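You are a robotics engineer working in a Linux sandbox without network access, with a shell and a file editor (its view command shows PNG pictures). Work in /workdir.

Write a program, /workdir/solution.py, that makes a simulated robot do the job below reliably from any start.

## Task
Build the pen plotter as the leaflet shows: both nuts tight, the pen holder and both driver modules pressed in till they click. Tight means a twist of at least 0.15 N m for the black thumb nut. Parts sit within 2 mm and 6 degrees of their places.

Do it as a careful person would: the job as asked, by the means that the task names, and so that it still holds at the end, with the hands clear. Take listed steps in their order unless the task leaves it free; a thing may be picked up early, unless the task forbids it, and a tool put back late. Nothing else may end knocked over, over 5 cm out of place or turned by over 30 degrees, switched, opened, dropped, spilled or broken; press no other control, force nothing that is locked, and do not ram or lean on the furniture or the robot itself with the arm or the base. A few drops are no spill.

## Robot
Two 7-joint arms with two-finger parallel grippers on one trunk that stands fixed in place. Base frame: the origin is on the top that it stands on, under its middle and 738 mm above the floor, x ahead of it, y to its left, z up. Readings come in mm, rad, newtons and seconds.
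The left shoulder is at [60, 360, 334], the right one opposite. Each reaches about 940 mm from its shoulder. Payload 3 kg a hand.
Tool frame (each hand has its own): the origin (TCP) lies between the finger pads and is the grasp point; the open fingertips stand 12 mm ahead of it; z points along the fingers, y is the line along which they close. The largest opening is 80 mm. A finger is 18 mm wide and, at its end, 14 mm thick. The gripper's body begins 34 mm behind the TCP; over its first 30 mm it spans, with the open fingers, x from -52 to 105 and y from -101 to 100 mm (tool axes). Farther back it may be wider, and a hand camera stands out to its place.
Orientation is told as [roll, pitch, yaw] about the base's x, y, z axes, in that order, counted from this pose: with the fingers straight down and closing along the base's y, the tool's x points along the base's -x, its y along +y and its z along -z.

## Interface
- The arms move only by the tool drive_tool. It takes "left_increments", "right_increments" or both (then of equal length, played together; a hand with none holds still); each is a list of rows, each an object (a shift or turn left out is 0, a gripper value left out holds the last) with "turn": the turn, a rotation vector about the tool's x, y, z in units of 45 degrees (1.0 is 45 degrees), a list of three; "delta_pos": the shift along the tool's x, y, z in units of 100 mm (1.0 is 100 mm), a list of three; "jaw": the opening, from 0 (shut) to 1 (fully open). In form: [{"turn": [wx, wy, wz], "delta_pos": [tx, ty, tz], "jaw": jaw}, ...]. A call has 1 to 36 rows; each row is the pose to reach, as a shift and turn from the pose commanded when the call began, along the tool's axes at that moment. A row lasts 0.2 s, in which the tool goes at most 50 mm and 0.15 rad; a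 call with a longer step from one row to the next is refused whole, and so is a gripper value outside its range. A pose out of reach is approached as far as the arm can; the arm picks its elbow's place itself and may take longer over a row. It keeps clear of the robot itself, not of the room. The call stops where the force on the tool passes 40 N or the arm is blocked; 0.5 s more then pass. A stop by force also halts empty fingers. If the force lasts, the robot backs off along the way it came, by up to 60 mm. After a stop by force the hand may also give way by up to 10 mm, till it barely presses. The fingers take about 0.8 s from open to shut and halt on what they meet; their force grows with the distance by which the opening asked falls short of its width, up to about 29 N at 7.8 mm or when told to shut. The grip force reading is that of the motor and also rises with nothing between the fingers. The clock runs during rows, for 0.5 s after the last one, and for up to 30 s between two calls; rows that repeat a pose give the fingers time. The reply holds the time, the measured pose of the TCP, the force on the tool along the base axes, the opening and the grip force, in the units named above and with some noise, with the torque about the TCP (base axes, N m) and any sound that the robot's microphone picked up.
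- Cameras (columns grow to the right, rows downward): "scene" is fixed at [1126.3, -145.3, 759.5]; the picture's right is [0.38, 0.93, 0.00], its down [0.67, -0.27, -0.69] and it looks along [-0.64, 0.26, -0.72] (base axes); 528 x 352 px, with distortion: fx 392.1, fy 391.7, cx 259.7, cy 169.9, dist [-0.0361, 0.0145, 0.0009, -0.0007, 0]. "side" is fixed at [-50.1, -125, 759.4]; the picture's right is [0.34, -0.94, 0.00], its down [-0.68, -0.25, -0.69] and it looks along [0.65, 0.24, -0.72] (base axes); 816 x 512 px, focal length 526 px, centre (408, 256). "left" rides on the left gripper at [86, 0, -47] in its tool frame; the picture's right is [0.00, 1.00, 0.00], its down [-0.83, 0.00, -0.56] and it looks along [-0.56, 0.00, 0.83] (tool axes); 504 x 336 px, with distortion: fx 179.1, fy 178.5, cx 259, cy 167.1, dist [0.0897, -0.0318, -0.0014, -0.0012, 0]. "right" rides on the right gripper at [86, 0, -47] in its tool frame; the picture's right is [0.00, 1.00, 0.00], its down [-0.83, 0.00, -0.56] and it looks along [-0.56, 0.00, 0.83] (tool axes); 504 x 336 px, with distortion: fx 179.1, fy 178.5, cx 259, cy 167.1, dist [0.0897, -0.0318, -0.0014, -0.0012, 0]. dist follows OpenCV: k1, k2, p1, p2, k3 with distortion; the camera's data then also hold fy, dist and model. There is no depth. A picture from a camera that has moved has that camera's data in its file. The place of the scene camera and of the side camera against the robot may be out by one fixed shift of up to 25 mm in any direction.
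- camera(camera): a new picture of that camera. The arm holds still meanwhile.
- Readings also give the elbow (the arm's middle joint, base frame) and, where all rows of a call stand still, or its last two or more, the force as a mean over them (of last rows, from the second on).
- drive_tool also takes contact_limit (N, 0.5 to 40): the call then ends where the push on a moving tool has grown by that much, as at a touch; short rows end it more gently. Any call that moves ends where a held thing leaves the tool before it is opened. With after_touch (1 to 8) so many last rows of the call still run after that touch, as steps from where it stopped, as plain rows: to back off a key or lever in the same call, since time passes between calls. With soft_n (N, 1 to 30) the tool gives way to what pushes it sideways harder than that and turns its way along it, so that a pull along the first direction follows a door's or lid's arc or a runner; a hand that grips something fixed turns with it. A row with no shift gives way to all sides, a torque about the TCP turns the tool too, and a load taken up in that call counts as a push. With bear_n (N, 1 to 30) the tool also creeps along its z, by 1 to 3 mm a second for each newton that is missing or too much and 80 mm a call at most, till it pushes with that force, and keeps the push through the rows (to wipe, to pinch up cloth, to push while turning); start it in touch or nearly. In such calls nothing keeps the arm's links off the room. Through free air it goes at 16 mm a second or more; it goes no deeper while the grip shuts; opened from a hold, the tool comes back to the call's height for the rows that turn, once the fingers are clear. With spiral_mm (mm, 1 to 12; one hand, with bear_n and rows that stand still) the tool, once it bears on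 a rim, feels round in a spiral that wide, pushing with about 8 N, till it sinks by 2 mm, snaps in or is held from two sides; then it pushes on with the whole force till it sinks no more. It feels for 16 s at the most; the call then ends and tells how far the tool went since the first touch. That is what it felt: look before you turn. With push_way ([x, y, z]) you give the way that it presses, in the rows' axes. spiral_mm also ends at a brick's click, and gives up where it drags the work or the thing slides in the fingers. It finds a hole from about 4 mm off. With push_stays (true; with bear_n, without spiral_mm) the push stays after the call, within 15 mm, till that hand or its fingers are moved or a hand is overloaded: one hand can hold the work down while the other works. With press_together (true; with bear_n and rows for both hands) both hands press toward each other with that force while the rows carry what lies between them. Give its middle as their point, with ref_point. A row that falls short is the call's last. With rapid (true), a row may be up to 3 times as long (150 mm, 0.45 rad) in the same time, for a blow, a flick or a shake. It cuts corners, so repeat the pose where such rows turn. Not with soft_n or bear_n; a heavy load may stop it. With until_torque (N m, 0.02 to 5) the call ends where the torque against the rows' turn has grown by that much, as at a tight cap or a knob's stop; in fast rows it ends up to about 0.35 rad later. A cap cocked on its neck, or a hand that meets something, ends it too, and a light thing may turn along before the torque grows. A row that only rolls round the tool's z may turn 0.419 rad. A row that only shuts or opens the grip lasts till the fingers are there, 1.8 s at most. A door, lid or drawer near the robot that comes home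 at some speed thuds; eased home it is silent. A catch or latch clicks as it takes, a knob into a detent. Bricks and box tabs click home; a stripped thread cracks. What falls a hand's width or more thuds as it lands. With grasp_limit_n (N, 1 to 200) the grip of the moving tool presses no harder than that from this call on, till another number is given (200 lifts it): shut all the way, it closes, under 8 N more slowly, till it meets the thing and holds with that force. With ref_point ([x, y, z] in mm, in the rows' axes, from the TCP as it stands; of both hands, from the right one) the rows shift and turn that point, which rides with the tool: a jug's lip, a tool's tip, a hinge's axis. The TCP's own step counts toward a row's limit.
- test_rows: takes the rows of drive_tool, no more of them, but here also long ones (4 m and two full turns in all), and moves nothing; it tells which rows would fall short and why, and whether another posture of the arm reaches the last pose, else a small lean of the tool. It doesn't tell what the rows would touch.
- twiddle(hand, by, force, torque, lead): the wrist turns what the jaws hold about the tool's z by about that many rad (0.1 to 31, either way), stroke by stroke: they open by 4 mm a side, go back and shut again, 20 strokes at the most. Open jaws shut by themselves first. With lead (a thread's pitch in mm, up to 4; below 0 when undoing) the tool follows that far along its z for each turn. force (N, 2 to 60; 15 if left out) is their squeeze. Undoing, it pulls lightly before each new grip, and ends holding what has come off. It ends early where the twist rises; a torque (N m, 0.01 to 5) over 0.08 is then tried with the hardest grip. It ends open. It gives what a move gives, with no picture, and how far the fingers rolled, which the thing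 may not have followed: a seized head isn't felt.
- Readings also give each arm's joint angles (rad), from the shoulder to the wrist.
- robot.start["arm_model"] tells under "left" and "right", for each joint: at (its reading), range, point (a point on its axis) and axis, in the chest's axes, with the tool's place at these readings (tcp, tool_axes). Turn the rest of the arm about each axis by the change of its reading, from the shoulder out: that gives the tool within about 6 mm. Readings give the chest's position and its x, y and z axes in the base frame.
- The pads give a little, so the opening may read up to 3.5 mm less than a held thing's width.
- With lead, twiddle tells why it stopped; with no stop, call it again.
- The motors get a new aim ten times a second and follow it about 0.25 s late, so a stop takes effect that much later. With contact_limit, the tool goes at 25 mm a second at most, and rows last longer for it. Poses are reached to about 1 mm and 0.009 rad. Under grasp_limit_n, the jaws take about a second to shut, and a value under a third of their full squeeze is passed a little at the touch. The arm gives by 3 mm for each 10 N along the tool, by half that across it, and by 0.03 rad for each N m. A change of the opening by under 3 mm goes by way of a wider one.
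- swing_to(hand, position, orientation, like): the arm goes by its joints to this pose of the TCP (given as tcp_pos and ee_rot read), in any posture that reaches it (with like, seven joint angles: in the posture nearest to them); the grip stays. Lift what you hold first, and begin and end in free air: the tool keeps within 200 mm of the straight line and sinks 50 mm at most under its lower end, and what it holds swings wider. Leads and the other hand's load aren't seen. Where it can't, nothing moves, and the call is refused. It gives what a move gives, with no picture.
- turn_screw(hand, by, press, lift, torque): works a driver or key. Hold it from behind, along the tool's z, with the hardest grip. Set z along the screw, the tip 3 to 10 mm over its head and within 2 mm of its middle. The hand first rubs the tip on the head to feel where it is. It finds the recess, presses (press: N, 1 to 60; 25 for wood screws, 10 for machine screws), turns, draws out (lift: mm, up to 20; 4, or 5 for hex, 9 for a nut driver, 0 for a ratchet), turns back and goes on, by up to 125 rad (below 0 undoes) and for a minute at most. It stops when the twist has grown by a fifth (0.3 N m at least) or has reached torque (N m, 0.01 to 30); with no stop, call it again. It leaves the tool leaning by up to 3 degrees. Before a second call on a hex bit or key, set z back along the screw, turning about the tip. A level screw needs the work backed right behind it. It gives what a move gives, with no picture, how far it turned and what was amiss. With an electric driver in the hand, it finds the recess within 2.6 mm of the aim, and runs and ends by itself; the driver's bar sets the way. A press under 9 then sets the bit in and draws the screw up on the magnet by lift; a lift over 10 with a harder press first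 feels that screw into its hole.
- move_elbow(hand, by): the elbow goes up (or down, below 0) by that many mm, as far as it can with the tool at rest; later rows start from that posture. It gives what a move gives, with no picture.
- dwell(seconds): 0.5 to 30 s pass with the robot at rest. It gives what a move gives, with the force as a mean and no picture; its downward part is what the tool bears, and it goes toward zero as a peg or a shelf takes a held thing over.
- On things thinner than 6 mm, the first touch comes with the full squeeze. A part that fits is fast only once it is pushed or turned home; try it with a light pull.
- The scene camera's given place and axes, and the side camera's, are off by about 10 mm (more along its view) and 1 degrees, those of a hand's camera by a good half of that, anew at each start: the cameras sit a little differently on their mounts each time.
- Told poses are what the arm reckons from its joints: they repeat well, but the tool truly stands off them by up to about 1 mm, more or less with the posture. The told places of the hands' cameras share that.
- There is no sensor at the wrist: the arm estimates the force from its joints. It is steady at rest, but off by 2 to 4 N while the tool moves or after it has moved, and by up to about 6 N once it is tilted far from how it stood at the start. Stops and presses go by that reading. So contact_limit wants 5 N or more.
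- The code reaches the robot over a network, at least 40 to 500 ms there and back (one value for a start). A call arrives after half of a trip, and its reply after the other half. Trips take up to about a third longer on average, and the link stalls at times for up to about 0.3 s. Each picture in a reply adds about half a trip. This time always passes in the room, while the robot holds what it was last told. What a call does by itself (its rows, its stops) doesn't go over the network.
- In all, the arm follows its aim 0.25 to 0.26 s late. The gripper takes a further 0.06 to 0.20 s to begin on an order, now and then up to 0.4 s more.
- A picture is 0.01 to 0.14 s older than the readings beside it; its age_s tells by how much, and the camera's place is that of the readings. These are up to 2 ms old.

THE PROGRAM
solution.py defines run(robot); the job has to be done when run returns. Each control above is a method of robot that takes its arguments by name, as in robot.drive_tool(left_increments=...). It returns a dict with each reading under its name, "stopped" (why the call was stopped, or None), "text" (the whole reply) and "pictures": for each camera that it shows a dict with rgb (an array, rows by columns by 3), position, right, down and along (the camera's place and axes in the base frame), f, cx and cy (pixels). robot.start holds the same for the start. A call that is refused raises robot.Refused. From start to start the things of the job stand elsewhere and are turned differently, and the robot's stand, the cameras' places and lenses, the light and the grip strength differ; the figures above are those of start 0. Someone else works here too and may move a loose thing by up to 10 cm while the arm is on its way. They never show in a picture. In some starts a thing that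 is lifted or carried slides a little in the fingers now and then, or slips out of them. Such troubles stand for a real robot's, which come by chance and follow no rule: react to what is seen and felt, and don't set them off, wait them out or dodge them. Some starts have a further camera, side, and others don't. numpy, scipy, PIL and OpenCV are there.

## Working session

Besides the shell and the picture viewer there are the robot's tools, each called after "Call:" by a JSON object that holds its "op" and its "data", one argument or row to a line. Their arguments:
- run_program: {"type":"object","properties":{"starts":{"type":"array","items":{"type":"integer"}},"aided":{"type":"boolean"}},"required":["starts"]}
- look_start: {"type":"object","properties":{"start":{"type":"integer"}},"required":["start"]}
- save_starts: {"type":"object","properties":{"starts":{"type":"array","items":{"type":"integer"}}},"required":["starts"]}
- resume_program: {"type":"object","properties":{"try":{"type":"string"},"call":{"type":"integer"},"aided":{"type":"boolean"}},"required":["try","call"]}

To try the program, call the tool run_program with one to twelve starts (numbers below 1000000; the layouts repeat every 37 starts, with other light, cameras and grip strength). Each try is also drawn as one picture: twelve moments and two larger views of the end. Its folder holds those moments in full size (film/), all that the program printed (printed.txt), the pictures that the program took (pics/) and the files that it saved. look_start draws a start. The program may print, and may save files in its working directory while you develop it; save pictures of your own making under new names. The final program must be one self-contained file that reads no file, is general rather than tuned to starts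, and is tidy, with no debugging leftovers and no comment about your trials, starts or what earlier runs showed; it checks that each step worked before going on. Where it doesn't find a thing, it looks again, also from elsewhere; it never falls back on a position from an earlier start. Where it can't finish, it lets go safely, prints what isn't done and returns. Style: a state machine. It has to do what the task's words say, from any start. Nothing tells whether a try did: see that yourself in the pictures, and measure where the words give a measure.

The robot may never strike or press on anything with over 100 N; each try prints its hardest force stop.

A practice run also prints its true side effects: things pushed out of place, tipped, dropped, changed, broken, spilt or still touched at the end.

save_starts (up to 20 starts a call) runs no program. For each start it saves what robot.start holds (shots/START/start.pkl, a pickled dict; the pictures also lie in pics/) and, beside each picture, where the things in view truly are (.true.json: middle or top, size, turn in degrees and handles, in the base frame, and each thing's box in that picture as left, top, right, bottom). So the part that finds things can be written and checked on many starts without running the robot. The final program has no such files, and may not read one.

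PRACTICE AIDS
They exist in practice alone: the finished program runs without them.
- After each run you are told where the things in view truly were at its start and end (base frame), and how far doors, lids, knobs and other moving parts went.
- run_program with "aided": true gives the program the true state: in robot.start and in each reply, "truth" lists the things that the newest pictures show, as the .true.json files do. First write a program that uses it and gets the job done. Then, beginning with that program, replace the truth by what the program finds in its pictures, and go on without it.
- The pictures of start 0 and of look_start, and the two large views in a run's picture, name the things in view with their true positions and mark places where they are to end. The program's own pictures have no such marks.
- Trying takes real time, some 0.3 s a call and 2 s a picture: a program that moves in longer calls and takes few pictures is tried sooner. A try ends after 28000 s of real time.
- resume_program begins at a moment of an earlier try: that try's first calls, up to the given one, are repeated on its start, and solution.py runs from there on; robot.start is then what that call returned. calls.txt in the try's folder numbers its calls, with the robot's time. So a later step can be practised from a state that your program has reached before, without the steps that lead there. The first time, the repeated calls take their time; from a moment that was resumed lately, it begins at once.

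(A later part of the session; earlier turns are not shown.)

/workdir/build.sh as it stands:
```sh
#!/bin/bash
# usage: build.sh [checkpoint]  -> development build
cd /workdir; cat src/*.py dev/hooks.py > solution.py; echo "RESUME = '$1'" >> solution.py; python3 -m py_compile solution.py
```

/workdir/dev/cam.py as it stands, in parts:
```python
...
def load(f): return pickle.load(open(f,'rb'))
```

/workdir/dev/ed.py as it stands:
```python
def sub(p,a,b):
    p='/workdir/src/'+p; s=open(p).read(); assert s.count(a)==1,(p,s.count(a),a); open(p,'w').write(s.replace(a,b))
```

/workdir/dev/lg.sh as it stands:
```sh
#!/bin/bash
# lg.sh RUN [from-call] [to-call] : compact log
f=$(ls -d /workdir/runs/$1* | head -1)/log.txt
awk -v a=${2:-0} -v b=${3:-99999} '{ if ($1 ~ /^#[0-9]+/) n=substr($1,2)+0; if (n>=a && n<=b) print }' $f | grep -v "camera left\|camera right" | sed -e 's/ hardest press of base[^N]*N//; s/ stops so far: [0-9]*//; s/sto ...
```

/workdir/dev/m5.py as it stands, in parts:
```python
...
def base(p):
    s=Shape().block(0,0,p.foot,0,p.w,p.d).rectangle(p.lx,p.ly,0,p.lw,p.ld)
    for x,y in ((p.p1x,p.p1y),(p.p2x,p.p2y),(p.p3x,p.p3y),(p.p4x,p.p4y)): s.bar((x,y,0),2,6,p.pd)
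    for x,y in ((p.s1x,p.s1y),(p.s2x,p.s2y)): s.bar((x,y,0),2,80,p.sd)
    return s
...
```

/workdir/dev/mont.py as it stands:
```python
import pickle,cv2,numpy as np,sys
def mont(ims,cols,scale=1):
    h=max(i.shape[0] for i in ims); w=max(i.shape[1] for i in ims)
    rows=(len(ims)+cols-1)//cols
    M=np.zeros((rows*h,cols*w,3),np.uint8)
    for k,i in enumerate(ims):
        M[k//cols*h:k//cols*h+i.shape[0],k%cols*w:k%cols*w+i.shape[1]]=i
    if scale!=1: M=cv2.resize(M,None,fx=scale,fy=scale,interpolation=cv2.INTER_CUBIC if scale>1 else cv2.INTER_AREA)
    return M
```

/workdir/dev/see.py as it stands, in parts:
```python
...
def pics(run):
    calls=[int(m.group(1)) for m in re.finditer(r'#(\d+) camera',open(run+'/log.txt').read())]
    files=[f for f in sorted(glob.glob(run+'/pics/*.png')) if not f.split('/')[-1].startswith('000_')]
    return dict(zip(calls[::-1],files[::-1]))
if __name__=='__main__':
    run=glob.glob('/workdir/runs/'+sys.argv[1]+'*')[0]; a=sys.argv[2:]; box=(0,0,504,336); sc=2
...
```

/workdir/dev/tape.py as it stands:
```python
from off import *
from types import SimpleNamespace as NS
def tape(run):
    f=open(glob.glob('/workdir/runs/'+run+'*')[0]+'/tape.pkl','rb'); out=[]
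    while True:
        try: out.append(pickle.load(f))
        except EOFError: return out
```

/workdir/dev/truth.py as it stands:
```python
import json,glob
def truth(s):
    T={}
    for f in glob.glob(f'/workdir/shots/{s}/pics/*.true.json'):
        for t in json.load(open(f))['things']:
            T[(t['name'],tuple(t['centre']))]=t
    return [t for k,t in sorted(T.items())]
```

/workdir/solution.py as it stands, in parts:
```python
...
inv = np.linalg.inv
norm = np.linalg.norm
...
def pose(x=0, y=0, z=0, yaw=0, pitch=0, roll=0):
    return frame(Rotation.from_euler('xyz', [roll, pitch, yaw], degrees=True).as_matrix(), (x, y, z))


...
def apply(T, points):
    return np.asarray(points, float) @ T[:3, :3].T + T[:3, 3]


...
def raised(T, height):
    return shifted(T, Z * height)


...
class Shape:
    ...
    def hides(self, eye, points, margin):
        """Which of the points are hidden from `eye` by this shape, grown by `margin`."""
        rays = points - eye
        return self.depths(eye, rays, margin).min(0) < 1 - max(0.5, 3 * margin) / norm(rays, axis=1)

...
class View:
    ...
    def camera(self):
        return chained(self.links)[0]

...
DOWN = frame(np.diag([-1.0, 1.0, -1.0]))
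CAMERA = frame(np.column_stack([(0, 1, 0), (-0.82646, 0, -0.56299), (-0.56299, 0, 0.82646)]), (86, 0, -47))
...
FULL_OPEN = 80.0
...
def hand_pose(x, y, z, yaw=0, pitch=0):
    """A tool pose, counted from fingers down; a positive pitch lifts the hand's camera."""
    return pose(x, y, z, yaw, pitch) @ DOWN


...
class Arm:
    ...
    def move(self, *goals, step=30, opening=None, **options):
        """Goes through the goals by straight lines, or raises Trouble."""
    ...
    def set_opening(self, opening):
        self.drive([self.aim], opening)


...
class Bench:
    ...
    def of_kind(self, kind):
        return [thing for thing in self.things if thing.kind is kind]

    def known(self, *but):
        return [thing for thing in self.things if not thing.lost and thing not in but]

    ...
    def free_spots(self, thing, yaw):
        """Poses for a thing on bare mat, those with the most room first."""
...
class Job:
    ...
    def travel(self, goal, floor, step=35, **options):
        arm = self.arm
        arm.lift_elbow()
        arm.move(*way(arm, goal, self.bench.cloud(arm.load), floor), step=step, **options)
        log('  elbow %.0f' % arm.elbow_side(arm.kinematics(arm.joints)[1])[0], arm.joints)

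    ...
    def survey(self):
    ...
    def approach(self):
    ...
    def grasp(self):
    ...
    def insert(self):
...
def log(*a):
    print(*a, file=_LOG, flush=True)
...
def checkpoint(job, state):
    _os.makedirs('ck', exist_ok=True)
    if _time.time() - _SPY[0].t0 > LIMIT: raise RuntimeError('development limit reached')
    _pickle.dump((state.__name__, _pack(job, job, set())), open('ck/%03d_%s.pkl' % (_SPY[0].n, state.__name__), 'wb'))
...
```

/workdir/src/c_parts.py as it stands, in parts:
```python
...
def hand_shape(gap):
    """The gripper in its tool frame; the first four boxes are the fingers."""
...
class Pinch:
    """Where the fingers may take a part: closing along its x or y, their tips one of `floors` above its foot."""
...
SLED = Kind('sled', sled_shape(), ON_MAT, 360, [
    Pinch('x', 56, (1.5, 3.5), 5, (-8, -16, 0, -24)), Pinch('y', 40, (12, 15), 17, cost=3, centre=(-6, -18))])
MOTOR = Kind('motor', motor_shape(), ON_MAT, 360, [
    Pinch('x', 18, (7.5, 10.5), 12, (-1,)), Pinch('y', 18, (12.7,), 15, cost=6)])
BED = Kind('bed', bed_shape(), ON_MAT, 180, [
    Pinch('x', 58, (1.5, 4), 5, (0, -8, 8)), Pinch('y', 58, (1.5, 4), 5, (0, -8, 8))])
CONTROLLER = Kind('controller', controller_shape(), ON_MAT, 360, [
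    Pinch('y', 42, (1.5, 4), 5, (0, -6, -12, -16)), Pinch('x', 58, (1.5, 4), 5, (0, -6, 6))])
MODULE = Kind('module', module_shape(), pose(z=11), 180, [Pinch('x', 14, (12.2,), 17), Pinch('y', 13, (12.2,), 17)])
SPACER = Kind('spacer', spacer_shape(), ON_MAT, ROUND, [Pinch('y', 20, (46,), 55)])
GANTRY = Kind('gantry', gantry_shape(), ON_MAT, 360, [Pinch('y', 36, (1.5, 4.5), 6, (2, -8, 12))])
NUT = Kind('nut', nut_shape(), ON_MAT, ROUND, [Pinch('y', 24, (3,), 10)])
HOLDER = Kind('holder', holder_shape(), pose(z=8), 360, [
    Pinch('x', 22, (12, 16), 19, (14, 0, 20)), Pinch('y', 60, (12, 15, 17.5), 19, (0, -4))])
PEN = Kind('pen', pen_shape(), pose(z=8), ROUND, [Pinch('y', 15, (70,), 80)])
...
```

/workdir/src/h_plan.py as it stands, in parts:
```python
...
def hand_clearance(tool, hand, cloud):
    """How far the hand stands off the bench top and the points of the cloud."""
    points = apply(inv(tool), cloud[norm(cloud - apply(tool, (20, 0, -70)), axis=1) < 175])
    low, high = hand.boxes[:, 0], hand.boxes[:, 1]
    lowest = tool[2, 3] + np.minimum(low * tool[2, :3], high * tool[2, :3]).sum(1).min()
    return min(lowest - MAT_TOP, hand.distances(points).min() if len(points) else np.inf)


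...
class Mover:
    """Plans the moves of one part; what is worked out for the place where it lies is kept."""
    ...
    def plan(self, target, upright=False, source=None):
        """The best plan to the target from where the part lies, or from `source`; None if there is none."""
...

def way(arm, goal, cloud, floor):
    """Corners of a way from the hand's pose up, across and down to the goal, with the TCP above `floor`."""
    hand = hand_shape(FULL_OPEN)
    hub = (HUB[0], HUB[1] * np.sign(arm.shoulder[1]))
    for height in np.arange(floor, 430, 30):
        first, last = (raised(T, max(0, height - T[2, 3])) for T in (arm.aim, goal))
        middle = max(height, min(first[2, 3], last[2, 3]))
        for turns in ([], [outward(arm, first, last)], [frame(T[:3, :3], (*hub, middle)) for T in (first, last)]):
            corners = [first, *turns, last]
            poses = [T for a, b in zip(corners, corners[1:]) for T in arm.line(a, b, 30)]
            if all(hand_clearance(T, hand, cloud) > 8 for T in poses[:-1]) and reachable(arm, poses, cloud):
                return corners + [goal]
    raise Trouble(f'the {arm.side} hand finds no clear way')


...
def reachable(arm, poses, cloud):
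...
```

View /workdir/v/see.png

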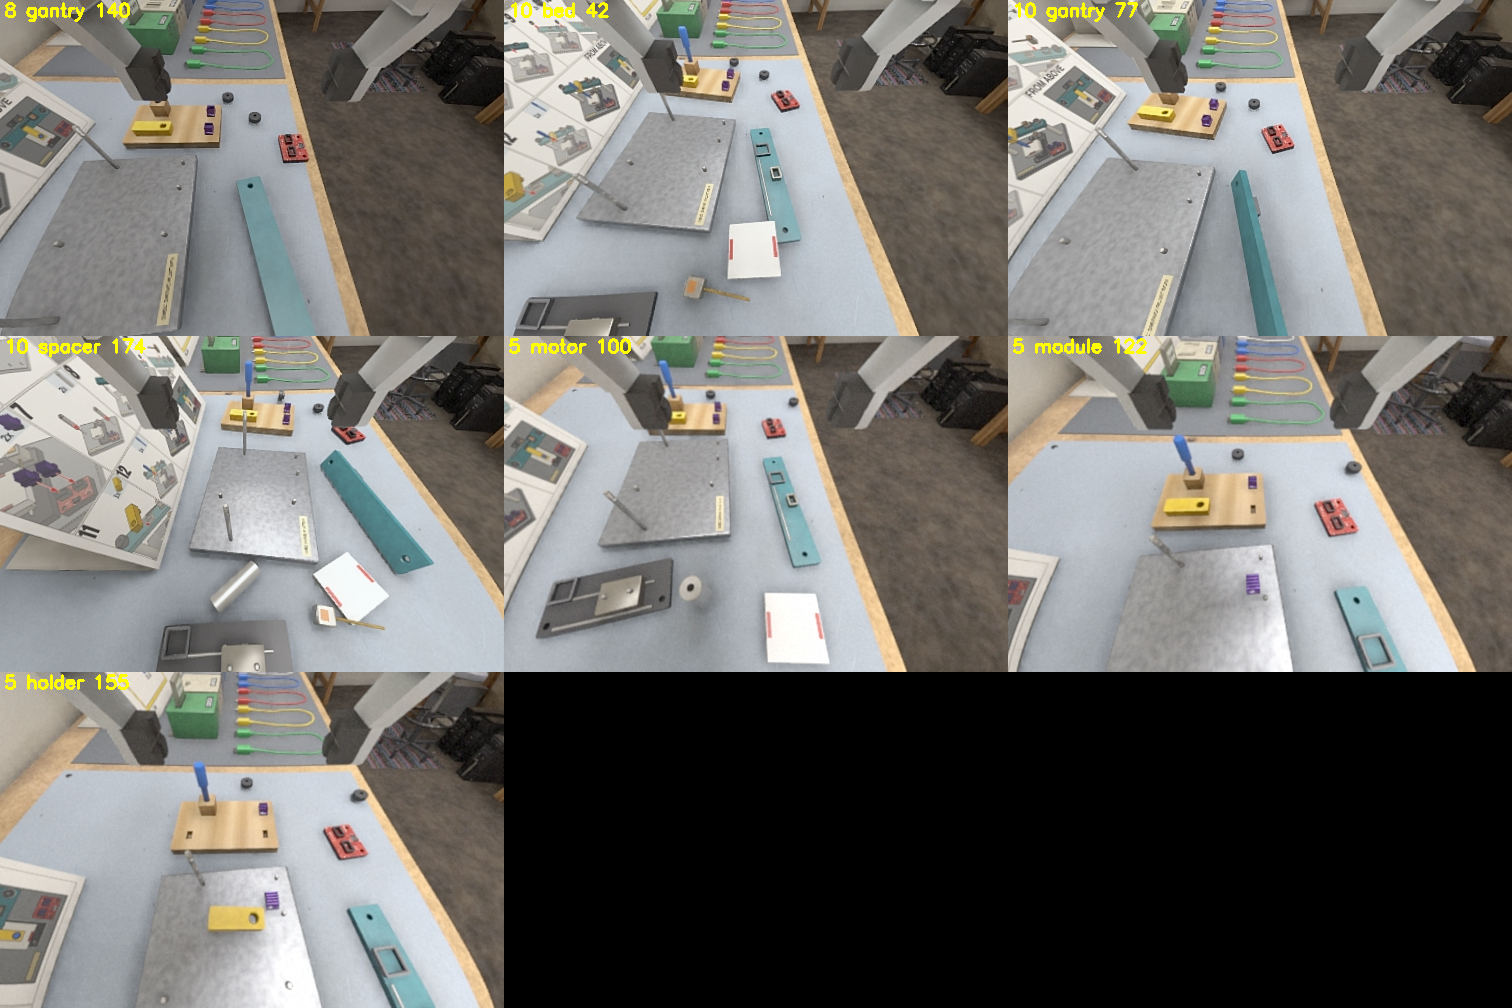

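```bash
cd /workdir; for s in 8 10 5; do echo "## $s"; dev/lg.sh 017_start$s | grep -v "TRUE\|elbow" | grep -B4 "TROUBLE.*\(force\|miss\|arrive\)" | sed -e 's/the force on the tool passed.*/FORCE/; s/stopped in row/row/' | cut -c1-130; done; cd dev; python3 sl.py 017 | cut -c1-200 | head -20; python3 - <<'E'
from off import *
m=pickle.load(open('../shots/0/start.pkl','rb'))['arm_model']
print(np.array(m['left']['range'])); print(np.array(m['left']['point'])); print(np.array(m['left']['axis']))
E
```

```text
## 8
 #37 t=118 left=3 [363.3 14.1 55.5] [0. -0.2 8.6] F [-0.1 -0.6 0.2] gap 68.5
== controller
 #39 t=124 left=17 [671.4 14.8 23.1] [-0.3 0.3 16.6] F [0.1 -1.1 0.9] gap 52.5, the hardest at 40 N row 17 (left hand): FORCE
 #40 t=125 left=4 [670.8 16.8 72.8] [-0.2 0.1 16.7] F [0.6 -0.6 -0.3] gap 52.5, the hardest at 40 N
TROUBLE the left arm met something: row 17 (left hand): FORCE
--
 #115 t=343 left=3 [364.3 14.4 55.5] [0. -0.1 8.6] F [1.1 -0.4 -0.1] gap 68.5, the hardest at 40 N
== module
 #116 t=348 left=20 [763.2 84.5 36.1] [0.2 7. 88.] F [0.7 -0.9 0.1] gap 23.7, the hardest at 40 N
 #117 t=349 left=1 [763.1 84.5 36.1] [0.2 6.9 88.] F [0.7 0.2 0.8] gap 18.6, the hardest at 40 N
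TROUBLE miss
## 10
 #78 t=231 left=16 [509.8 -23.8 203.2] [0.3 0. -90.] F [0.1 1. 2.] gap 79.4
== nut
 #80 t=237 left=19 [859. 101.7 28.] [0.9 -13.2 -14.9] F [-4.1 9.6 15.1] gap 35.6
 #81 t=239 left=2 [855.3 95.1 16.] [-0.3 -12.9 -15.] F [-5.4 6.7 11.9] gap 34.8
TROUBLE the left hand did not arrive
 #82 t=240 left=1 [855.3 95.1 16.] [-0.3 -12.9 -15.] F [-5.5 6.6 11.9] gap 34.8
== nut
 #83 t=245 left=12 [791.1 21.4 15.3] [-0.4 -6.7 -15.] F [-0.7 0.8 4.1] gap 34.3, the hardest at 40 N row 12 (left hand): FORCE
 #84 t=246 left=4 [793.6 22. 73.5] [0. -7.1 -15.1] F [0.2 1.1 1.6] gap 34.3, the hardest at 40 N
TROUBLE the left arm met something: row 12 (left hand): FORCE
--
 #137 t=427 left=3 [362.7 117.5 63.4] [0.1 7. -101.] F [-2.5 -0.6 0.7] gap 28.1, the hardest at 40 N
== holder
 #138 t=434 left=22 [737.9 205. 31.8] [0. -12.5 -10.] F [-1.4 -0.3 1.] gap 69.9, the hardest at 40 N row 22 (left hand): FORCE
 #139 t=436 left=5 [738.8 203.6 97.8] [0. -12.9 -10.] F [-0.8 -0.4 0.] gap 70.2, the hardest at 40 N
TROUBLE the left arm met something: row 22 (left hand): FORCE
--
 #146 t=456 left=3 [362.5 118.3 63.4] [0.1 6.8 -100.8] F [-1.9 1.2 0.8] gap 28.1, the hardest at 40 N
== controller
 #147 t=462 left=25 [697.2 -19.2 14.4] [0.2 0. 17.9] F [-1.1 -2.4 0.2] gap 52.1, the hardest at 40 N row 25 (left hand): FORCE
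 #148 t=463 left=4 [698.9 -17.6 72.] [0.2 0. 17.9] F [-0.6 0.4 -0.7] gap 52.1, the hardest at 40 N
TROUBLE the left arm met something: row 25 (left hand): FORCE
## 5
stock 0.9131562401760452 [1.88 -3.76 4.06 -0. -0.01 0.01] []
== motor
 #21 t=72 left=18 [310.9 218.6 28.6] [0.1 19.3 1.3] F [-1.3 0.2 0.8] gap 28.1
 #22 t=73 left=1 [310.8 218.7 28.6] [0.1 19.3 1.4] F [-1.1 0. 0.6] gap 0.0
TROUBLE miss
--
 #35 t=111 left=3 [704.2 43.2 57.6] [0.1 -0.2 9.4] F [-0.5 -1.1 0.5] gap 51.7
== module
 #36 t=116 left=20 [758.8 166.5 35.6] [0.1 7.1 92.5] F [-0.8 -1.4 0.] gap 23.7
 #37 t=117 left=1 [758.9 166.6 35.8] [0.1 7.1 92.5] F [-1. -1.8 0.4] gap 18.6
TROUBLE miss
--
 #137 t=388 left=3 [211.4 209. 102.2] [0.2 41.8 -30.] F [-1.6 0.1 -0.8] gap 30.1
== nut
 #138 t=395 left=25 [800.1 -12.5 16.1] [0. -12.5 -14.7] F [-1.3 0.5 1.5] gap 34.2, the hardest at 40 N row 25 (left hand): FORCE
 #139 t=396 left=4 [801.5 -14.6 74.3] [0.3 -12.9 -14.8] F [-1. 0. 0.9] gap 34.2, the hardest at 40 N
TROUBLE the left arm met something: row 25 (left hand): FORCE
017_start10 21 bed sled tool [346. 206. 147.] moved [-22.2   1.9 118.4] at [331.0, 226.0, 16.0] yaw 1.0 tilt 0 gap 39.4 0.0 [] stopped in row 9 (left hand): the held thing left the tool; the commanded
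017_start10 37 paper bed tool [457. 108. 133.] moved [ 59.3 -49.2 112.8] at [399.0, 57.0, 12.0] yaw 1.0 tilt 10 gap 57.5 0.0 ['heard: thud'] stopped in row 14 (left hand): the held thing left the tool
017_start10 72 plotter gantry tool [519.  94. 133.] moved [ 17.2 -69.1 111.7] at [510.0, 23.0, 18.0] yaw 12.0 tilt 116 gap 35.4 0.0 [] stopped in row 11 (left hand): the held thing left the tool; the 
017_start10 152 driver module tool [696. 115. 144.] moved [-32.8   1.1 109. ] at [728.0, 110.0, 22.0] yaw -10.0 tilt 0 gap 13.2 0.0 [] stopped in row 8 (left hand): the held thing left the tool; the c
017_start10 169 spacer tube tool [507. 192. 181.] moved [ 35.7 -38.4 173.5] at [394.0, 215.0, 12.0] yaw 41.0 tilt 90 gap 18.9 0.0 ['heard: thud'] stopped in row 18 (left hand): the held thing left the
017_start5 53 plotter gantry tool [504.  42. 125.] moved [ -1.3  -2.7 109.9] at [505.0, 39.0, 12.0] yaw 8.0 tilt 0 gap 35.4 0.0 [] stopped in row 7 (left hand): the held thing left the tool; the comma
017_start5 95 sled motor tool [206. 119. 143.] moved [-20.1 -62.2  96.4] at [147.0, 100.0, 34.0] yaw -116.0 tilt 90 gap 16.9 0.0 [] stopped in row 8 (left hand): the held thing left the tool; the comm
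017_start5 105 paper bed tool [343.  52.  28.] moved [-0.6 -0.2  6.9] at [343.0, 54.0, 12.0] yaw -1.0 tilt 4 gap 57.3 56.6 [] 
017_start5 106 paper bed tool [344.  52.  22.] moved [ 0.  -0.2 -1.7] at [343.0, 53.0, 7.0] yaw -1.0 tilt 0 gap 56.6 56.7 [] stopped in row 4 (left hand): the force on the tool changed by as much as w
017_start5 117 driver module tool [660. 172. 144.] moved [ 54.4  -1.7 102. ] at [605.0, 167.0, 29.0] yaw 3.0 tilt 0 gap 13.4 0.0 ['heard: thud'] stopped in row 12 (left hand): the held thing left the 
017_start5 150 pen holder tool [674. 265. 146.] moved [-13.1  88.6 112. ] at [585.0, 209.0, 26.0] yaw 1.0 tilt 11 gap 21.1 0.0 ['heard: thud'] stopped in row 22 (left hand): the held thing left the to
017_start5 172 spacer tube tool [211. 209. 162.] moved [-66.9   2.4  72.3] at [211.0, 212.0, 34.0] yaw 26.0 tilt 0 gap 19.0 0.0 [] stopped in row 7 (left hand): the held thing left the tool; the comma
017_start8 99 bed sled tool [374. 163.  38.] moved [-0.4 -0.2  3.7] at [383.0, 180.0, 24.0] yaw -5.0 tilt 4 gap 39.4 39.4 [] 
017_start8 134 plotter gantry tool [525.  34. 133.] moved [ 17.4 -39.5 117. ] at [516.0, -8.0, 12.0] yaw 14.0 tilt 180 gap 35.5 0.0 [] stopped in row 10 (left hand): the held thing left the tool; the 
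017_start8 161 sled motor tool [294.  75.  97.] moved [0.4 0.  2.4] at [285.0, 54.0, 85.0] yaw -22.0 tilt 1 gap 17.0 17.0 [] 
017_start8 205 spacer tube tool [292. 170. 139.] moved [-1.3  0.3  2.4] at [291.0, 171.0, 107.0] yaw -30.0 tilt 0 gap 18.9 18.9 [] 
[[-2.86  2.86]
 [-1.73  1.73]
 [-2.86  2.86]
 [ 0.1   3.04]
 [-2.86  2.86]
 [-0.58  3.12]
 [-3.65  2.08]]
[[ 60.  360.    0. ]
 [ 60.  360.    0. ]
 [ 11.5 349.9 312.1]
 [ 91.3 366.2 325.1]
 [444.1 438.2 168.2]
 [444.1 438.2 168.2]
 [530.4 455.8  61.2]]
[[ 0.    0.   -1.  ]
 [-0.2   0.98  0.  ]
 [ 0.15  0.03 -0.99]
 [-0.2   0.98  0.  ]
 [-0.8  -0.16  0.58]
 [-0.2   0.98  0.  ]
 [-0.   -0.    1.  ]]
```

```bash
cd /workdir; python3 - <<'E'
import sys; sys.path.insert(0,'dev')
from ed import sub
sub('h_plan.py','''def way(arm, goal, cloud, floor):''','''def lookouts(arm, bench, point, distance, count=3):
    """Tool poses from which the hand's camera sees a point from well different sides, in the order of their turn."""
    cloud, hand, options = bench.cloud(), hand_shape(FULL_OPEN), []
    for heading, pitch, more in itertools.product(range(0, 360, 30), (0, 15, 30, -15), (0, 30, 60)):
        tool = hand_pose(*point, heading, pitch) @ pose(z=-distance - more)
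        eye = (tool @ CAMERA)[:3, 3]
        hidden = any(thing.kind.shape.hides(apply(inv(thing.T), eye), apply(inv(thing.T), [point]), 0)[0]
                     for thing in bench.known())
        options.append((0.1 * more + 0.1 * abs(pitch) + 10 * hidden, (eye - point) / norm(eye - point), tool))
    chosen = []
    while options and len(chosen) < count:
        options.sort(key=lambda option: option[0] - 20 * min([norm(option[1] - way) for way, _ in chosen] + [0.8]))
        _, way, tool = options.pop(0)
        if hand_clearance(tool, hand, cloud) > 20 and reachable(arm, [tool], cloud):
            chosen.append((way, tool))
    tools = sorted((tool for _, tool in chosen), key=arm.heading)
    return tools[::-1] if tools and arm.heading(arm.aim) > np.mean([arm.heading(T) for T in tools]) else tools


def way(arm, goal, cloud, floor):''')
sub('c_parts.py',"[Pinch('x', 14, (12.2,), 17), Pinch('y', 13, (12.2,), 17)]","[Pinch('x', 14, (13.5,), 17), Pinch('y', 13, (13.2,), 17)]")
E
cat > dev/droptest.py <<'E'
NAMES={'plotter base':'base','bed sled':'sled','paper bed':'bed','plotter gantry':'gantry','sled motor':'motor','spacer tube':'spacer','controller board':'controller','plotter pen':'pen','black thumb nut':'nut','driver module':'module','pen holder':'holder','pen plotter leaflet':'leaflet'}
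LIMIT=1500
def _run(robot):
    J=Job(robot); B=J.bench; A=J.left
    J.survey(); checkpoint(J,J.choose)
    rng=np.random.default_rng(int(B.base.T[0,3]))
    used=set(); B0=B.base.T
    for kind in (SLED,BED,CONTROLLER,MOTOR,SPACER,NUT,MODULE,HOLDER,PEN,MODULE,NUT,MOTOR,SPACER,GANTRY):
        opts=[(Mover(B,t,[A],{}).plan(t.T),t) for t in B.of_kind(kind) if t.T is not None and t not in used]
        opts=sorted([o for o in opts if o[0]],key=lambda o:o[0].cost)
        if not opts: continue
        J.plan,J.part=opts[0]; part=J.part; used.add(part); log('== ',kind.name)
        try:
            if J.approach()!=J.grasp: log('NOTE lost'); 
            for t in B.things: t.lost=t.T is None
            J.grasp()
            spots=B.free_spots(part,0)
            xy=apply(B0,(rng.uniform(-60,60),rng.uniform(-50,30),0))[:2] if (rng.random()<0.45 and kind.size<100) or not spots else np.clip(apply(spots[rng.integers(min(3,len(spots)))],kind.middle)[:2],(300,20),(720,250))
            for _ in range(30):
                goal=pose(*xy,165,rng.uniform(0,360),rng.uniform(-30,85),rng.uniform(-20,20))@DOWN
                if reachable(A,[goal],B.cloud(part)) and hand_clearance(goal,hand_shape(80),B.cloud(part))>15: break
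            J.travel(goal,200); before=[t for t in robot.camera(camera='scene')['truth'] if NAMES.get(t['name'])==kind.name]
            A.set_opening(80); A.load=None; part.T=None; part.lost=True
            A.move(raised(A.aim,40)); n0=robot.n; T={}
            for tool in lookouts(A,B,(*xy,10),220,3):
                J.travel(tool,200,45); rep=robot.camera(camera='left')
                T.update({tuple(t['centre']):t for t in rep['truth'] if NAMES.get(t['name'])==kind.name})
            old=[t for t in before if norm(np.array(t['centre'])-goal[:3,3])>60]
            T=[t for t in T.values() if all(norm(np.subtract(t['centre'],o['centre']))>3 for o in old)]
            if not T: log('NOTE gone'); continue
            t=min(T,key=lambda t:norm(np.array(t['centre'][:2])-xy)); n1=robot.n
            for tool in lookouts(A,B,np.array(t['centre']),85,3):
                J.travel(tool,130,45); robot.camera(camera='left')
            log('CASE',repr(dict(kind=kind.name,index=B.things.index(part),calls=(n0,n1,robot.n),xy=xy.tolist(),true=t)))
        except Trouble as e:
            log('TROUBLE',e); A.load=None; A.set_opening(80); A.move(raised(A.aim,40))
E
./build.sh; cat dev/droptest.py >> solution.py; python3 -m py_compile solution.py
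```

```text
(no output)
```

Call:
{"op": "run_program", "data": {
  "starts": [4,7,11],
  "aided": true
}}

```text
start 4: the program ran to its end; ended at 762 s after 300 calls; force stops 0; side effects: none; picture: runs/018_start4/film.png
truly, at the start (base frame, mm): plotter base middle [529.0, 115.0, 51.0], turned 1.0 degrees; bed sled middle [358.0, 158.0, 16.0], turned -12.0 degrees; paper bed middle [368.0, -35.0, 7.0], turned 18.0 degrees; plotter gantry middle [588.0, -52.0, 12.0], turned -5.0 degrees; sled motor middle [265.0, 55.0, 11.0], turned -5.0 degrees; spacer tube middle [225.0, 126.0, 34.0], turned -21.0 degrees; sled motor middle [206.0, 42.0, 11.0], turned 23.0 degrees; spacer tube middle [349.0, 257.0, 34.0], turned -10.0 degrees; controller board middle [716.0, 29.0, 10.0], turned -9.0 degrees; plotter pen middle [783.0, 192.0, 56.0], turned -7.0 degrees; black thumb nut middle [858.0, 149.0, 10.0], turned 0.0 degrees; black thumb nut middle [844.0, 55.0, 10.0], turned -3.0 degrees; driver module middle [720.0, 107.0, 22.0], turned -7.0 degrees; driver module middle [768.0, 101.0, 22.0], turned -7.0 degrees; pen holder middle [732.0, 201.0, 20.0], turned -7.0 degrees; pen plotter leaflet middle [619.0, 423.0, 135.0], turned 15.0 degrees
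truly, at the end (base frame, mm): plotter base middle [529.0, 115.0, 51.0], turned 1.0 degrees; bed sled middle [354.0, 84.0, 16.0], turned -11.0 degrees; paper bed middle [368.0, -36.0, 7.0], turned 18.0 degrees; plotter gantry middle [635.0, -32.0, 12.0], turned -11.0 degrees; sled motor middle [558.0, 167.0, 27.0], turned -42.0 degrees; spacer tube middle [17.0, -15.0, 10.0], turned -152.0 degrees; sled motor middle [325.0, 13.0, 13.0], turned 8.0 degrees; spacer tube middle [221.0, 270.0, 12.0], turned -104.0 degrees; controller board middle [397.0, 16.0, 21.0], turned -21.0 degrees; plotter pen middle [582.0, 114.0, 25.0], turned 79.0 degrees; black thumb nut middle [685.0, 161.0, 10.0], turned -89.0 degrees; black thumb nut middle [476.0, -15.0, 10.0], turned 76.0 degrees; driver module middle [656.0, 101.0, 10.0], turned -76.0 degrees; driver module middle [743.0, 41.0, 10.0], turned 68.0 degrees; pen holder middle [365.0, 187.0, 13.0], turned 52.0 degrees; plotter parts rack middle [752.0, 166.0, 22.0], turned -7.0 degrees

start 7: the program ran to its end; ended at 714 s after 329 calls; force stops 0; side effects: plot motor on the floor; picture: runs/018_start7/film.png
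truly, at the start (base frame, mm): plotter base middle [549.0, 170.0, 51.0], turned 11.0 degrees; bed sled middle [335.0, 191.0, 16.0], turned 17.0 degrees; paper bed middle [356.0, -32.0, 7.0], turned -26.0 degrees; plotter gantry middle [535.0, 16.0, 12.0], turned -8.0 degrees; sled motor middle [269.0, -4.0, 11.0], turned 7.0 degrees; spacer tube middle [244.0, 132.0, 34.0], turned 11.0 degrees; sled motor middle [189.0, 129.0, 11.0], turned -4.0 degrees; spacer tube middle [250.0, 212.0, 34.0], turned -13.0 degrees; controller board middle [703.0, 10.0, 10.0], turned 39.0 degrees; plotter pen middle [797.0, 238.0, 56.0], turned 5.0 degrees; black thumb nut middle [769.0, -14.0, 10.0], turned -4.0 degrees; black thumb nut middle [830.0, 81.0, 10.0], turned 30.0 degrees; driver module middle [753.0, 142.0, 22.0], turned 5.0 degrees; driver module middle [801.0, 146.0, 22.0], turned 5.0 degrees; pen holder middle [745.0, 235.0, 20.0], turned 5.0 degrees; pen plotter leaflet middle [476.0, 421.0, 135.0], turned -8.0 degrees
truly, at the end (base frame, mm): plotter base middle [549.0, 170.0, 51.0], turned 11.0 degrees; bed sled middle [349.0, 199.0, 16.0], turned 60.0 degrees; paper bed middle [536.0, 193.0, 23.0], turned -164.0 degrees; plotter gantry middle [427.0, 2.0, 12.0], turned -22.0 degrees; sled motor middle [212.0, -798.0, -729.0], turned 70.0 degrees; spacer tube middle [250.0, 31.0, 12.0], turned -83.0 degrees; sled motor middle [294.0, 44.0, 11.0], turned -168.0 degrees; spacer tube middle [354.0, 85.0, 12.0], turned 32.0 degrees; controller board middle [582.0, 183.0, 32.0], turned -166.0 degrees; plotter pen middle [742.0, 43.0, 9.0], turned 71.0 degrees; black thumb nut middle [639.0, -33.0, 10.0], turned 90.0 degrees; black thumb nut middle [628.0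, 152.0, 26.0], turned 169.0 degrees; driver module middle [608.0, -29.0, 10.0], turned -102.0 degrees; driver module middle [537.0, 125.0, 26.0], turned 50.0 degrees; pen holder middle [745.0, 235.0, 20.0], turned 5.0 degrees; plotter parts rack middle [771.0, 205.0, 22.0], turned 5.0 degrees

start 11: the program ran to its end; ended at 676 s after 311 calls; force stops 0; side effects: none; picture: runs/018_start11/film.png
truly, at the start (base frame, mm): plotter base middle [546.0, 179.0, 51.0], turned -12.0 degrees; bed sled middle [339.0, 189.0, 16.0], turned 8.0 degrees; paper bed middle [359.0, 47.0, 7.0], turned 20.0 degrees; plotter gantry middle [510.0, -46.0, 12.0], turned 2.0 degrees; sled motor middle [284.0, 24.0, 11.0], turned 21.0 degrees; spacer tube middle [244.0, 131.0, 34.0], turned -25.0 degrees; sled motor middle [341.0, -47.0, 11.0], turned 18.0 degrees; spacer tube middle [242.0, 212.0, 34.0], turned 6.0 degrees; controller board middle [702.0, 15.0, 10.0], turned 10.0 degrees; plotter pen middle [795.0, 259.0, 56.0], turned -3.0 degrees; black thumb nut middle [779.0, 2.0, 10.0], turned -1.0 degrees; black thumb nut middle [829.0, 106.0, 10.0], turned -28.0 degrees; driver module middle [738.0, 170.0, 22.0], turned -3.0 degrees; driver module middle [786.0, 167.0, 22.0], turned -3.0 degrees; pen holder middle [743.0, 264.0, 20.0], turned -3.0 degrees; pen plotter leaflet middle [461.0, 441.0, 135.0], turned -12.0 degrees
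truly, at the end (base frame, mm): plotter base middle [546.0, 179.0, 51.0], turned -12.0 degrees; bed sled middle [278.0, 164.0, 16.0], turned -6.0 degrees; paper bed middle [516.0, 204.0, 23.0], turned -159.0 degrees; plotter gantry middle [511.0, 63.0, 12.0], turned 3.0 degrees; sled motor middle [316.0, 34.0, 11.0], turned 133.0 degrees; spacer tube middle [212.0, 127.0, 12.0], turned -82.0 degrees; sled motor middle [303.0, 25.0, 22.0], turned 11.0 degrees; spacer tube middle [438.0, -20.0, 12.0], turned 92.0 degrees; controller board middle [610.0, 157.0, 26.0], turned -1.0 degrees; plotter pen middle [654.0, 52.0, 9.0], turned 151.0 degrees; black thumb nut middle [762.0, 64.0, 10.0], turned 28.0 degrees; black thumb nut middle [747.0, -19.0, 10.0], turned -31.0 degrees; driver module middle [531.0, 141.0, 26.0], turned 148.0 degrees; driver module middle [786.0, 168.0, 22.0], turned -3.0 degrees; pen holder middle [736.0, 58.0, 13.0], turned 155.0 degrees; plotter parts rack middle [765.0, 231.0, 22.0], turned -3.0 degrees
```

```bash
cd /workdir; for s in 4 7 11; do echo "## $s"; grep "^stock\|CASE\|NOTE\|TROUBLE\|real time" runs/018_start$s/log.txt | sed -e "s/'name': '[a-z ]*', //; s/'size': \[[^]]*\], //g; s/'//g" | cut -c1-220; done; cd dev; cat > cases.py <<'E'
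from see import *
def cases(s,run='018'):
    d='/workdir/runs/%s_start%d'%(run,s); P=pics(d)
    out=[eval(l[5:]) for l in open(d+'/log.txt') if l.startswith('CASE')]
    for c in out:
        a,b,e=c['calls']; c['far']=[P[n] for n in sorted(P) if a<n<=b]; c['near']=[P[n] for n in sorted(P) if b<n<=e]; c['start']=s; c['dir']=d
    return out
if __name__=='__main__':
    ims=[]
    for s in (4,7,11):
        for c in cases(s):
            if not c['near']: continue
            im=cv2.imread(c['near'][0]); im=(255*(im/255)**0.7).astype(np.uint8)[::-1,::-1][78:258,155:335]; im=cv2.resize(im,None,fx=1.1,fy=1.1,interpolation=cv2.INTER_CUBIC)
            cv2.putText(im,'%d %s %d'%(s,c['kind'],c['true']['tilt']),(4,16),0,0.55,(0,255,255),2); ims.append(im)
    cv2.imwrite('../v/see.png',mont(ims,8))
E
python3 cases.py
```

```text
## 4
stock 0.9096263058262638 [-3.66 -4.64  5.09 -0.01 -0.01 -0.  ] []
CASE {kind: sled, index: 3, calls: (31, 37, 43), xy: [340.0, 60.0], true: {centre: [354.0, 84.0, 16.0], yaw: -11.0, tilt: 0, foot_top_z: [2.0, 30.0]}}
NOTE lost
CASE {kind: controller, index: 2, calls: (53, 59, 66), xy: [400.0, 20.0], true: {centre: [397.0, 17.0, 21.0], yaw: -19.0, tilt: 23, foot_top_z: [3.0, 39.0]}}
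NOTE lost
CASE {kind: motor, index: 14, calls: (77, 83, 90), xy: [501.44475792400414, 110.17298735939758], true: {centre: [558.0, 167.0, 27.0], yaw: -42.0, tilt: 180, foot_top_z: [18.0, 36.0]}}
NOTE lost
CASE {kind: spacer, index: 12, calls: (101, 108, 115), xy: [300.0, 250.0], true: {centre: [221.0, 270.0, 12.0], yaw: -104.0, tilt: 90, foot_top_z: [-2.0, 26.0]}}
NOTE lost
CASE {kind: nut, index: 10, calls: (126, 132, 138), xy: [420.0, 20.0], true: {centre: [685.0, 161.0, 10.0], yaw: -89.0, tilt: 180, foot_top_z: [2.0, 17.0]}}
NOTE lost
CASE {kind: module, index: 6, calls: (150, 156, 162), xy: [720.0, 20.0], true: {centre: [656.0, 101.0, 10.0], yaw: -76.0, tilt: 93, foot_top_z: [2.0, 18.0]}}
NOTE lost
TROUBLE the left arm met something: stopped in row 25 (left hand): the arm was blocked (forearm on something outside); the commanded pose is now the measured one
NOTE lost
CASE {kind: pen, index: 9, calls: (190, 196, 202), xy: [556.170408055068, 98.47310772179411], true: {centre: [582.0, 114.0, 25.0], yaw: 79.0, tilt: 87, foot_top_z: [15.0, 35.0]}}
NOTE lost
CASE {kind: module, index: 7, calls: (213, 219, 225), xy: [720.0, 20.0], true: {centre: [743.0, 41.0, 10.0], yaw: 68.0, tilt: 90, foot_top_z: [2.0, 17.0]}}
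NOTE lost
CASE {kind: nut, index: 11, calls: (236, 242, 248), xy: [420.0, 20.0], true: {centre: [476.0, -15.0, 10.0], yaw: 76.0, tilt: 180, foot_top_z: [2.0, 17.0]}}
NOTE lost
CASE {kind: motor, index: 15, calls: (260, 266, 272), xy: [320.0, 20.0], true: {centre: [325.0, 13.0, 13.0], yaw: 8.0, tilt: 18, foot_top_z: [-6.0, 33.0]}}
NOTE lost
TROUBLE the left hand did not arrive
NOTE lost
TROUBLE the fingers met something on their way down
real time 525
## 7
stock 0.953234928955718 [  2.49  -0.88 -12.31   0.01  -0.    -0.01] []
CASE {kind: sled, index: 3, calls: (31, 38, 44), xy: [360.0, 180.0], true: {centre: [348.0, 199.0, 16.0], yaw: 60.0, tilt: 0, foot_top_z: [2.0, 30.0]}}
NOTE lost
CASE {kind: bed, index: 0, calls: (54, 60, 66), xy: [536.2437505809618, 193.67129875258658], true: {centre: [535.0, 192.0, 23.0], yaw: -164.0, tilt: 0, foot_top_z: [18.0, 27.0]}}
NOTE lost
CASE {kind: controller, index: 2, calls: (76, 82, 90), xy: [580.437942311422, 187.1711339020822], true: {centre: [578.0, 183.0, 33.0], yaw: -172.0, tilt: 13, foot_top_z: [18.0, 48.0]}}
NOTE lost
CASE {kind: motor, index: 14, calls: (102, 109, 109), xy: [340.0, 20.0], true: {centre: [212.0, -798.0, -729.0], yaw: 70.0, tilt: 90, foot_top_z: [-738.0, -720.0]}}
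NOTE lost
CASE {kind: spacer, index: 13, calls: (120, 126, 133), xy: [300.0, 40.0], true: {centre: [289.0, 30.0, 34.0], yaw: -119.0, tilt: 0, foot_top_z: [2.0, 66.0]}}
NOTE lost
CASE {kind: nut, index: 10, calls: (144, 150, 156), xy: [680.0, 20.0], true: {centre: [638.0, -33.0, 10.0], yaw: 90.0, tilt: 0, foot_top_z: [2.0, 17.0]}}
NOTE lost
CASE {kind: module, index: 6, calls: (169, 175, 181), xy: [720.0, 20.0], true: {centre: [608.0, -29.0, 10.0], yaw: -102.0, tilt: 93, foot_top_z: [2.0, 18.0]}}
NOTE lost
TROUBLE the fingers met something on their way down
NOTE lost
CASE {kind: pen, index: 9, calls: (200, 206, 212), xy: [720.0, 60.0], true: {centre: [742.0, 43.0, 9.0], yaw: 71.0, tilt: 87, foot_top_z: [-4.0, 21.0]}}
NOTE lost
CASE {kind: module, index: 7, calls: (222, 228, 235), xy: [521.2576337015797, 140.68430062556416], true: {centre: [537.0, 125.0, 26.0], yaw: 50.0, tilt: 90, foot_top_z: [18.0, 33.0]}}
NOTE lost
CASE {kind: nut, index: 11, calls: (245, 252, 258), xy: [588.5287794233344, 131.66897781320182], true: {centre: [628.0, 152.0, 26.0], yaw: 169.0, tilt: 180, foot_top_z: [18.0, 33.0]}}
NOTE lost
CASE {kind: motor, index: 15, calls: (269, 276, 282), xy: [300.0, 20.0], true: {centre: [294.0, 44.0, 11.0], yaw: -168.0, tilt: 0, foot_top_z: [2.0, 20.0]}}
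NOTE lost
CASE {kind: spacer, index: 12, calls: (292, 301, 307), xy: [300.0, 200.0], true: {centre: [411.0, 111.0, 12.0], yaw: 24.0, tilt: 90, foot_top_z: [0.0, 24.0]}}
NOTE lost
CASE {kind: gantry, index: 1, calls: (317, 323, 329), xy: [480.0, 20.0], true: {centre: [427.0, 2.0, 12.0], yaw: -22.0, tilt: 0, foot_top_z: [2.0, 22.0]}}
real time 503
## 11
stock 0.9291748803154041 [ 0.31  3.31 -5.82 -0.   -0.01  0.01] []
CASE {kind: sled, index: 3, calls: (31, 38, 45), xy: [320.0, 160.0], true: {centre: [278.0, 164.0, 16.0], yaw: -6.0, tilt: 0, foot_top_z: [2.0, 30.0]}}
NOTE lost
CASE {kind: bed, index: 0, calls: (56, 62, 68), xy: [484.4502402221123, 153.63217695007395], true: {centre: [516.0, 204.0, 23.0], yaw: -159.0, tilt: 0, foot_top_z: [18.0, 27.0]}}
NOTE lost
CASE {kind: controller, index: 2, calls: (79, 85, 92), xy: [603.3797357781623, 164.51504026936138], true: {centre: [610.0, 157.0, 26.0], yaw: -1.0, tilt: 0, foot_top_z: [18.0, 34.0]}}
NOTE lost
CASE {kind: motor, index: 14, calls: (103, 109, 115), xy: [300.0, 20.0], true: {centre: [316.0, 38.0, 11.0], yaw: 134.0, tilt: 0, foot_top_z: [2.0, 20.0]}}
NOTE lost
TROUBLE the fingers closed to 0 mm
NOTE lost
CASE {kind: nut, index: 11, calls: (131, 138, 144), xy: [700.0, 20.0], true: {centre: [762.0, 64.0, 10.0], yaw: 28.0, tilt: 180, foot_top_z: [2.0, 17.0]}}
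NOTE lost
TROUBLE the fingers met something on their way down
NOTE lost
CASE {kind: holder, index: 5, calls: (160, 166, 173), xy: [720.0, 20.0], true: {centre: [736.0, 58.0, 13.0], yaw: 155.0, tilt: 90, foot_top_z: [2.0, 24.0]}}
NOTE lost
CASE {kind: pen, index: 9, calls: (183, 190, 196), xy: [700.0, 60.0], true: {centre: [678.0, 35.0, 9.0], yaw: 131.0, tilt: 87, foot_top_z: [-3.0, 21.0]}}
NOTE lost
CASE {kind: module, index: 6, calls: (206, 212, 218), xy: [543.8283991274386, 155.095242634072], true: {centre: [531.0, 141.0, 26.0], yaw: 148.0, tilt: 90, foot_top_z: [18.0, 33.0]}}
NOTE lost
CASE {kind: nut, index: 10, calls: (230, 236, 242), xy: [680.0, 40.0], true: {centre: [747.0, -19.0, 10.0], yaw: -31.0, tilt: 180, foot_top_z: [2.0, 17.0]}}
NOTE lost
CASE {kind: motor, index: 15, calls: (253, 260, 266), xy: [340.0, 20.0], true: {centre: [316.0, 34.0, 11.0], yaw: 133.0, tilt: 0, foot_top_z: [2.0, 20.0]}}
NOTE lost
CASE {kind: spacer, index: 13, calls: (276, 282, 288), xy: [561.3029705791567, 157.49658135531425], true: {centre: [438.0, -20.0, 12.0], yaw: 91.0, tilt: 90, foot_top_z: [-2.0, 26.0]}}
NOTE lost
CASE {kind: gantry, index: 1, calls: (299, 305, 311), xy: [520.0, 20.0], true: {centre: [511.0, 63.0, 12.0], yaw: 3.0, tilt: 162, foot_top_z: [-5.0, 30.0]}}
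real time 495
```

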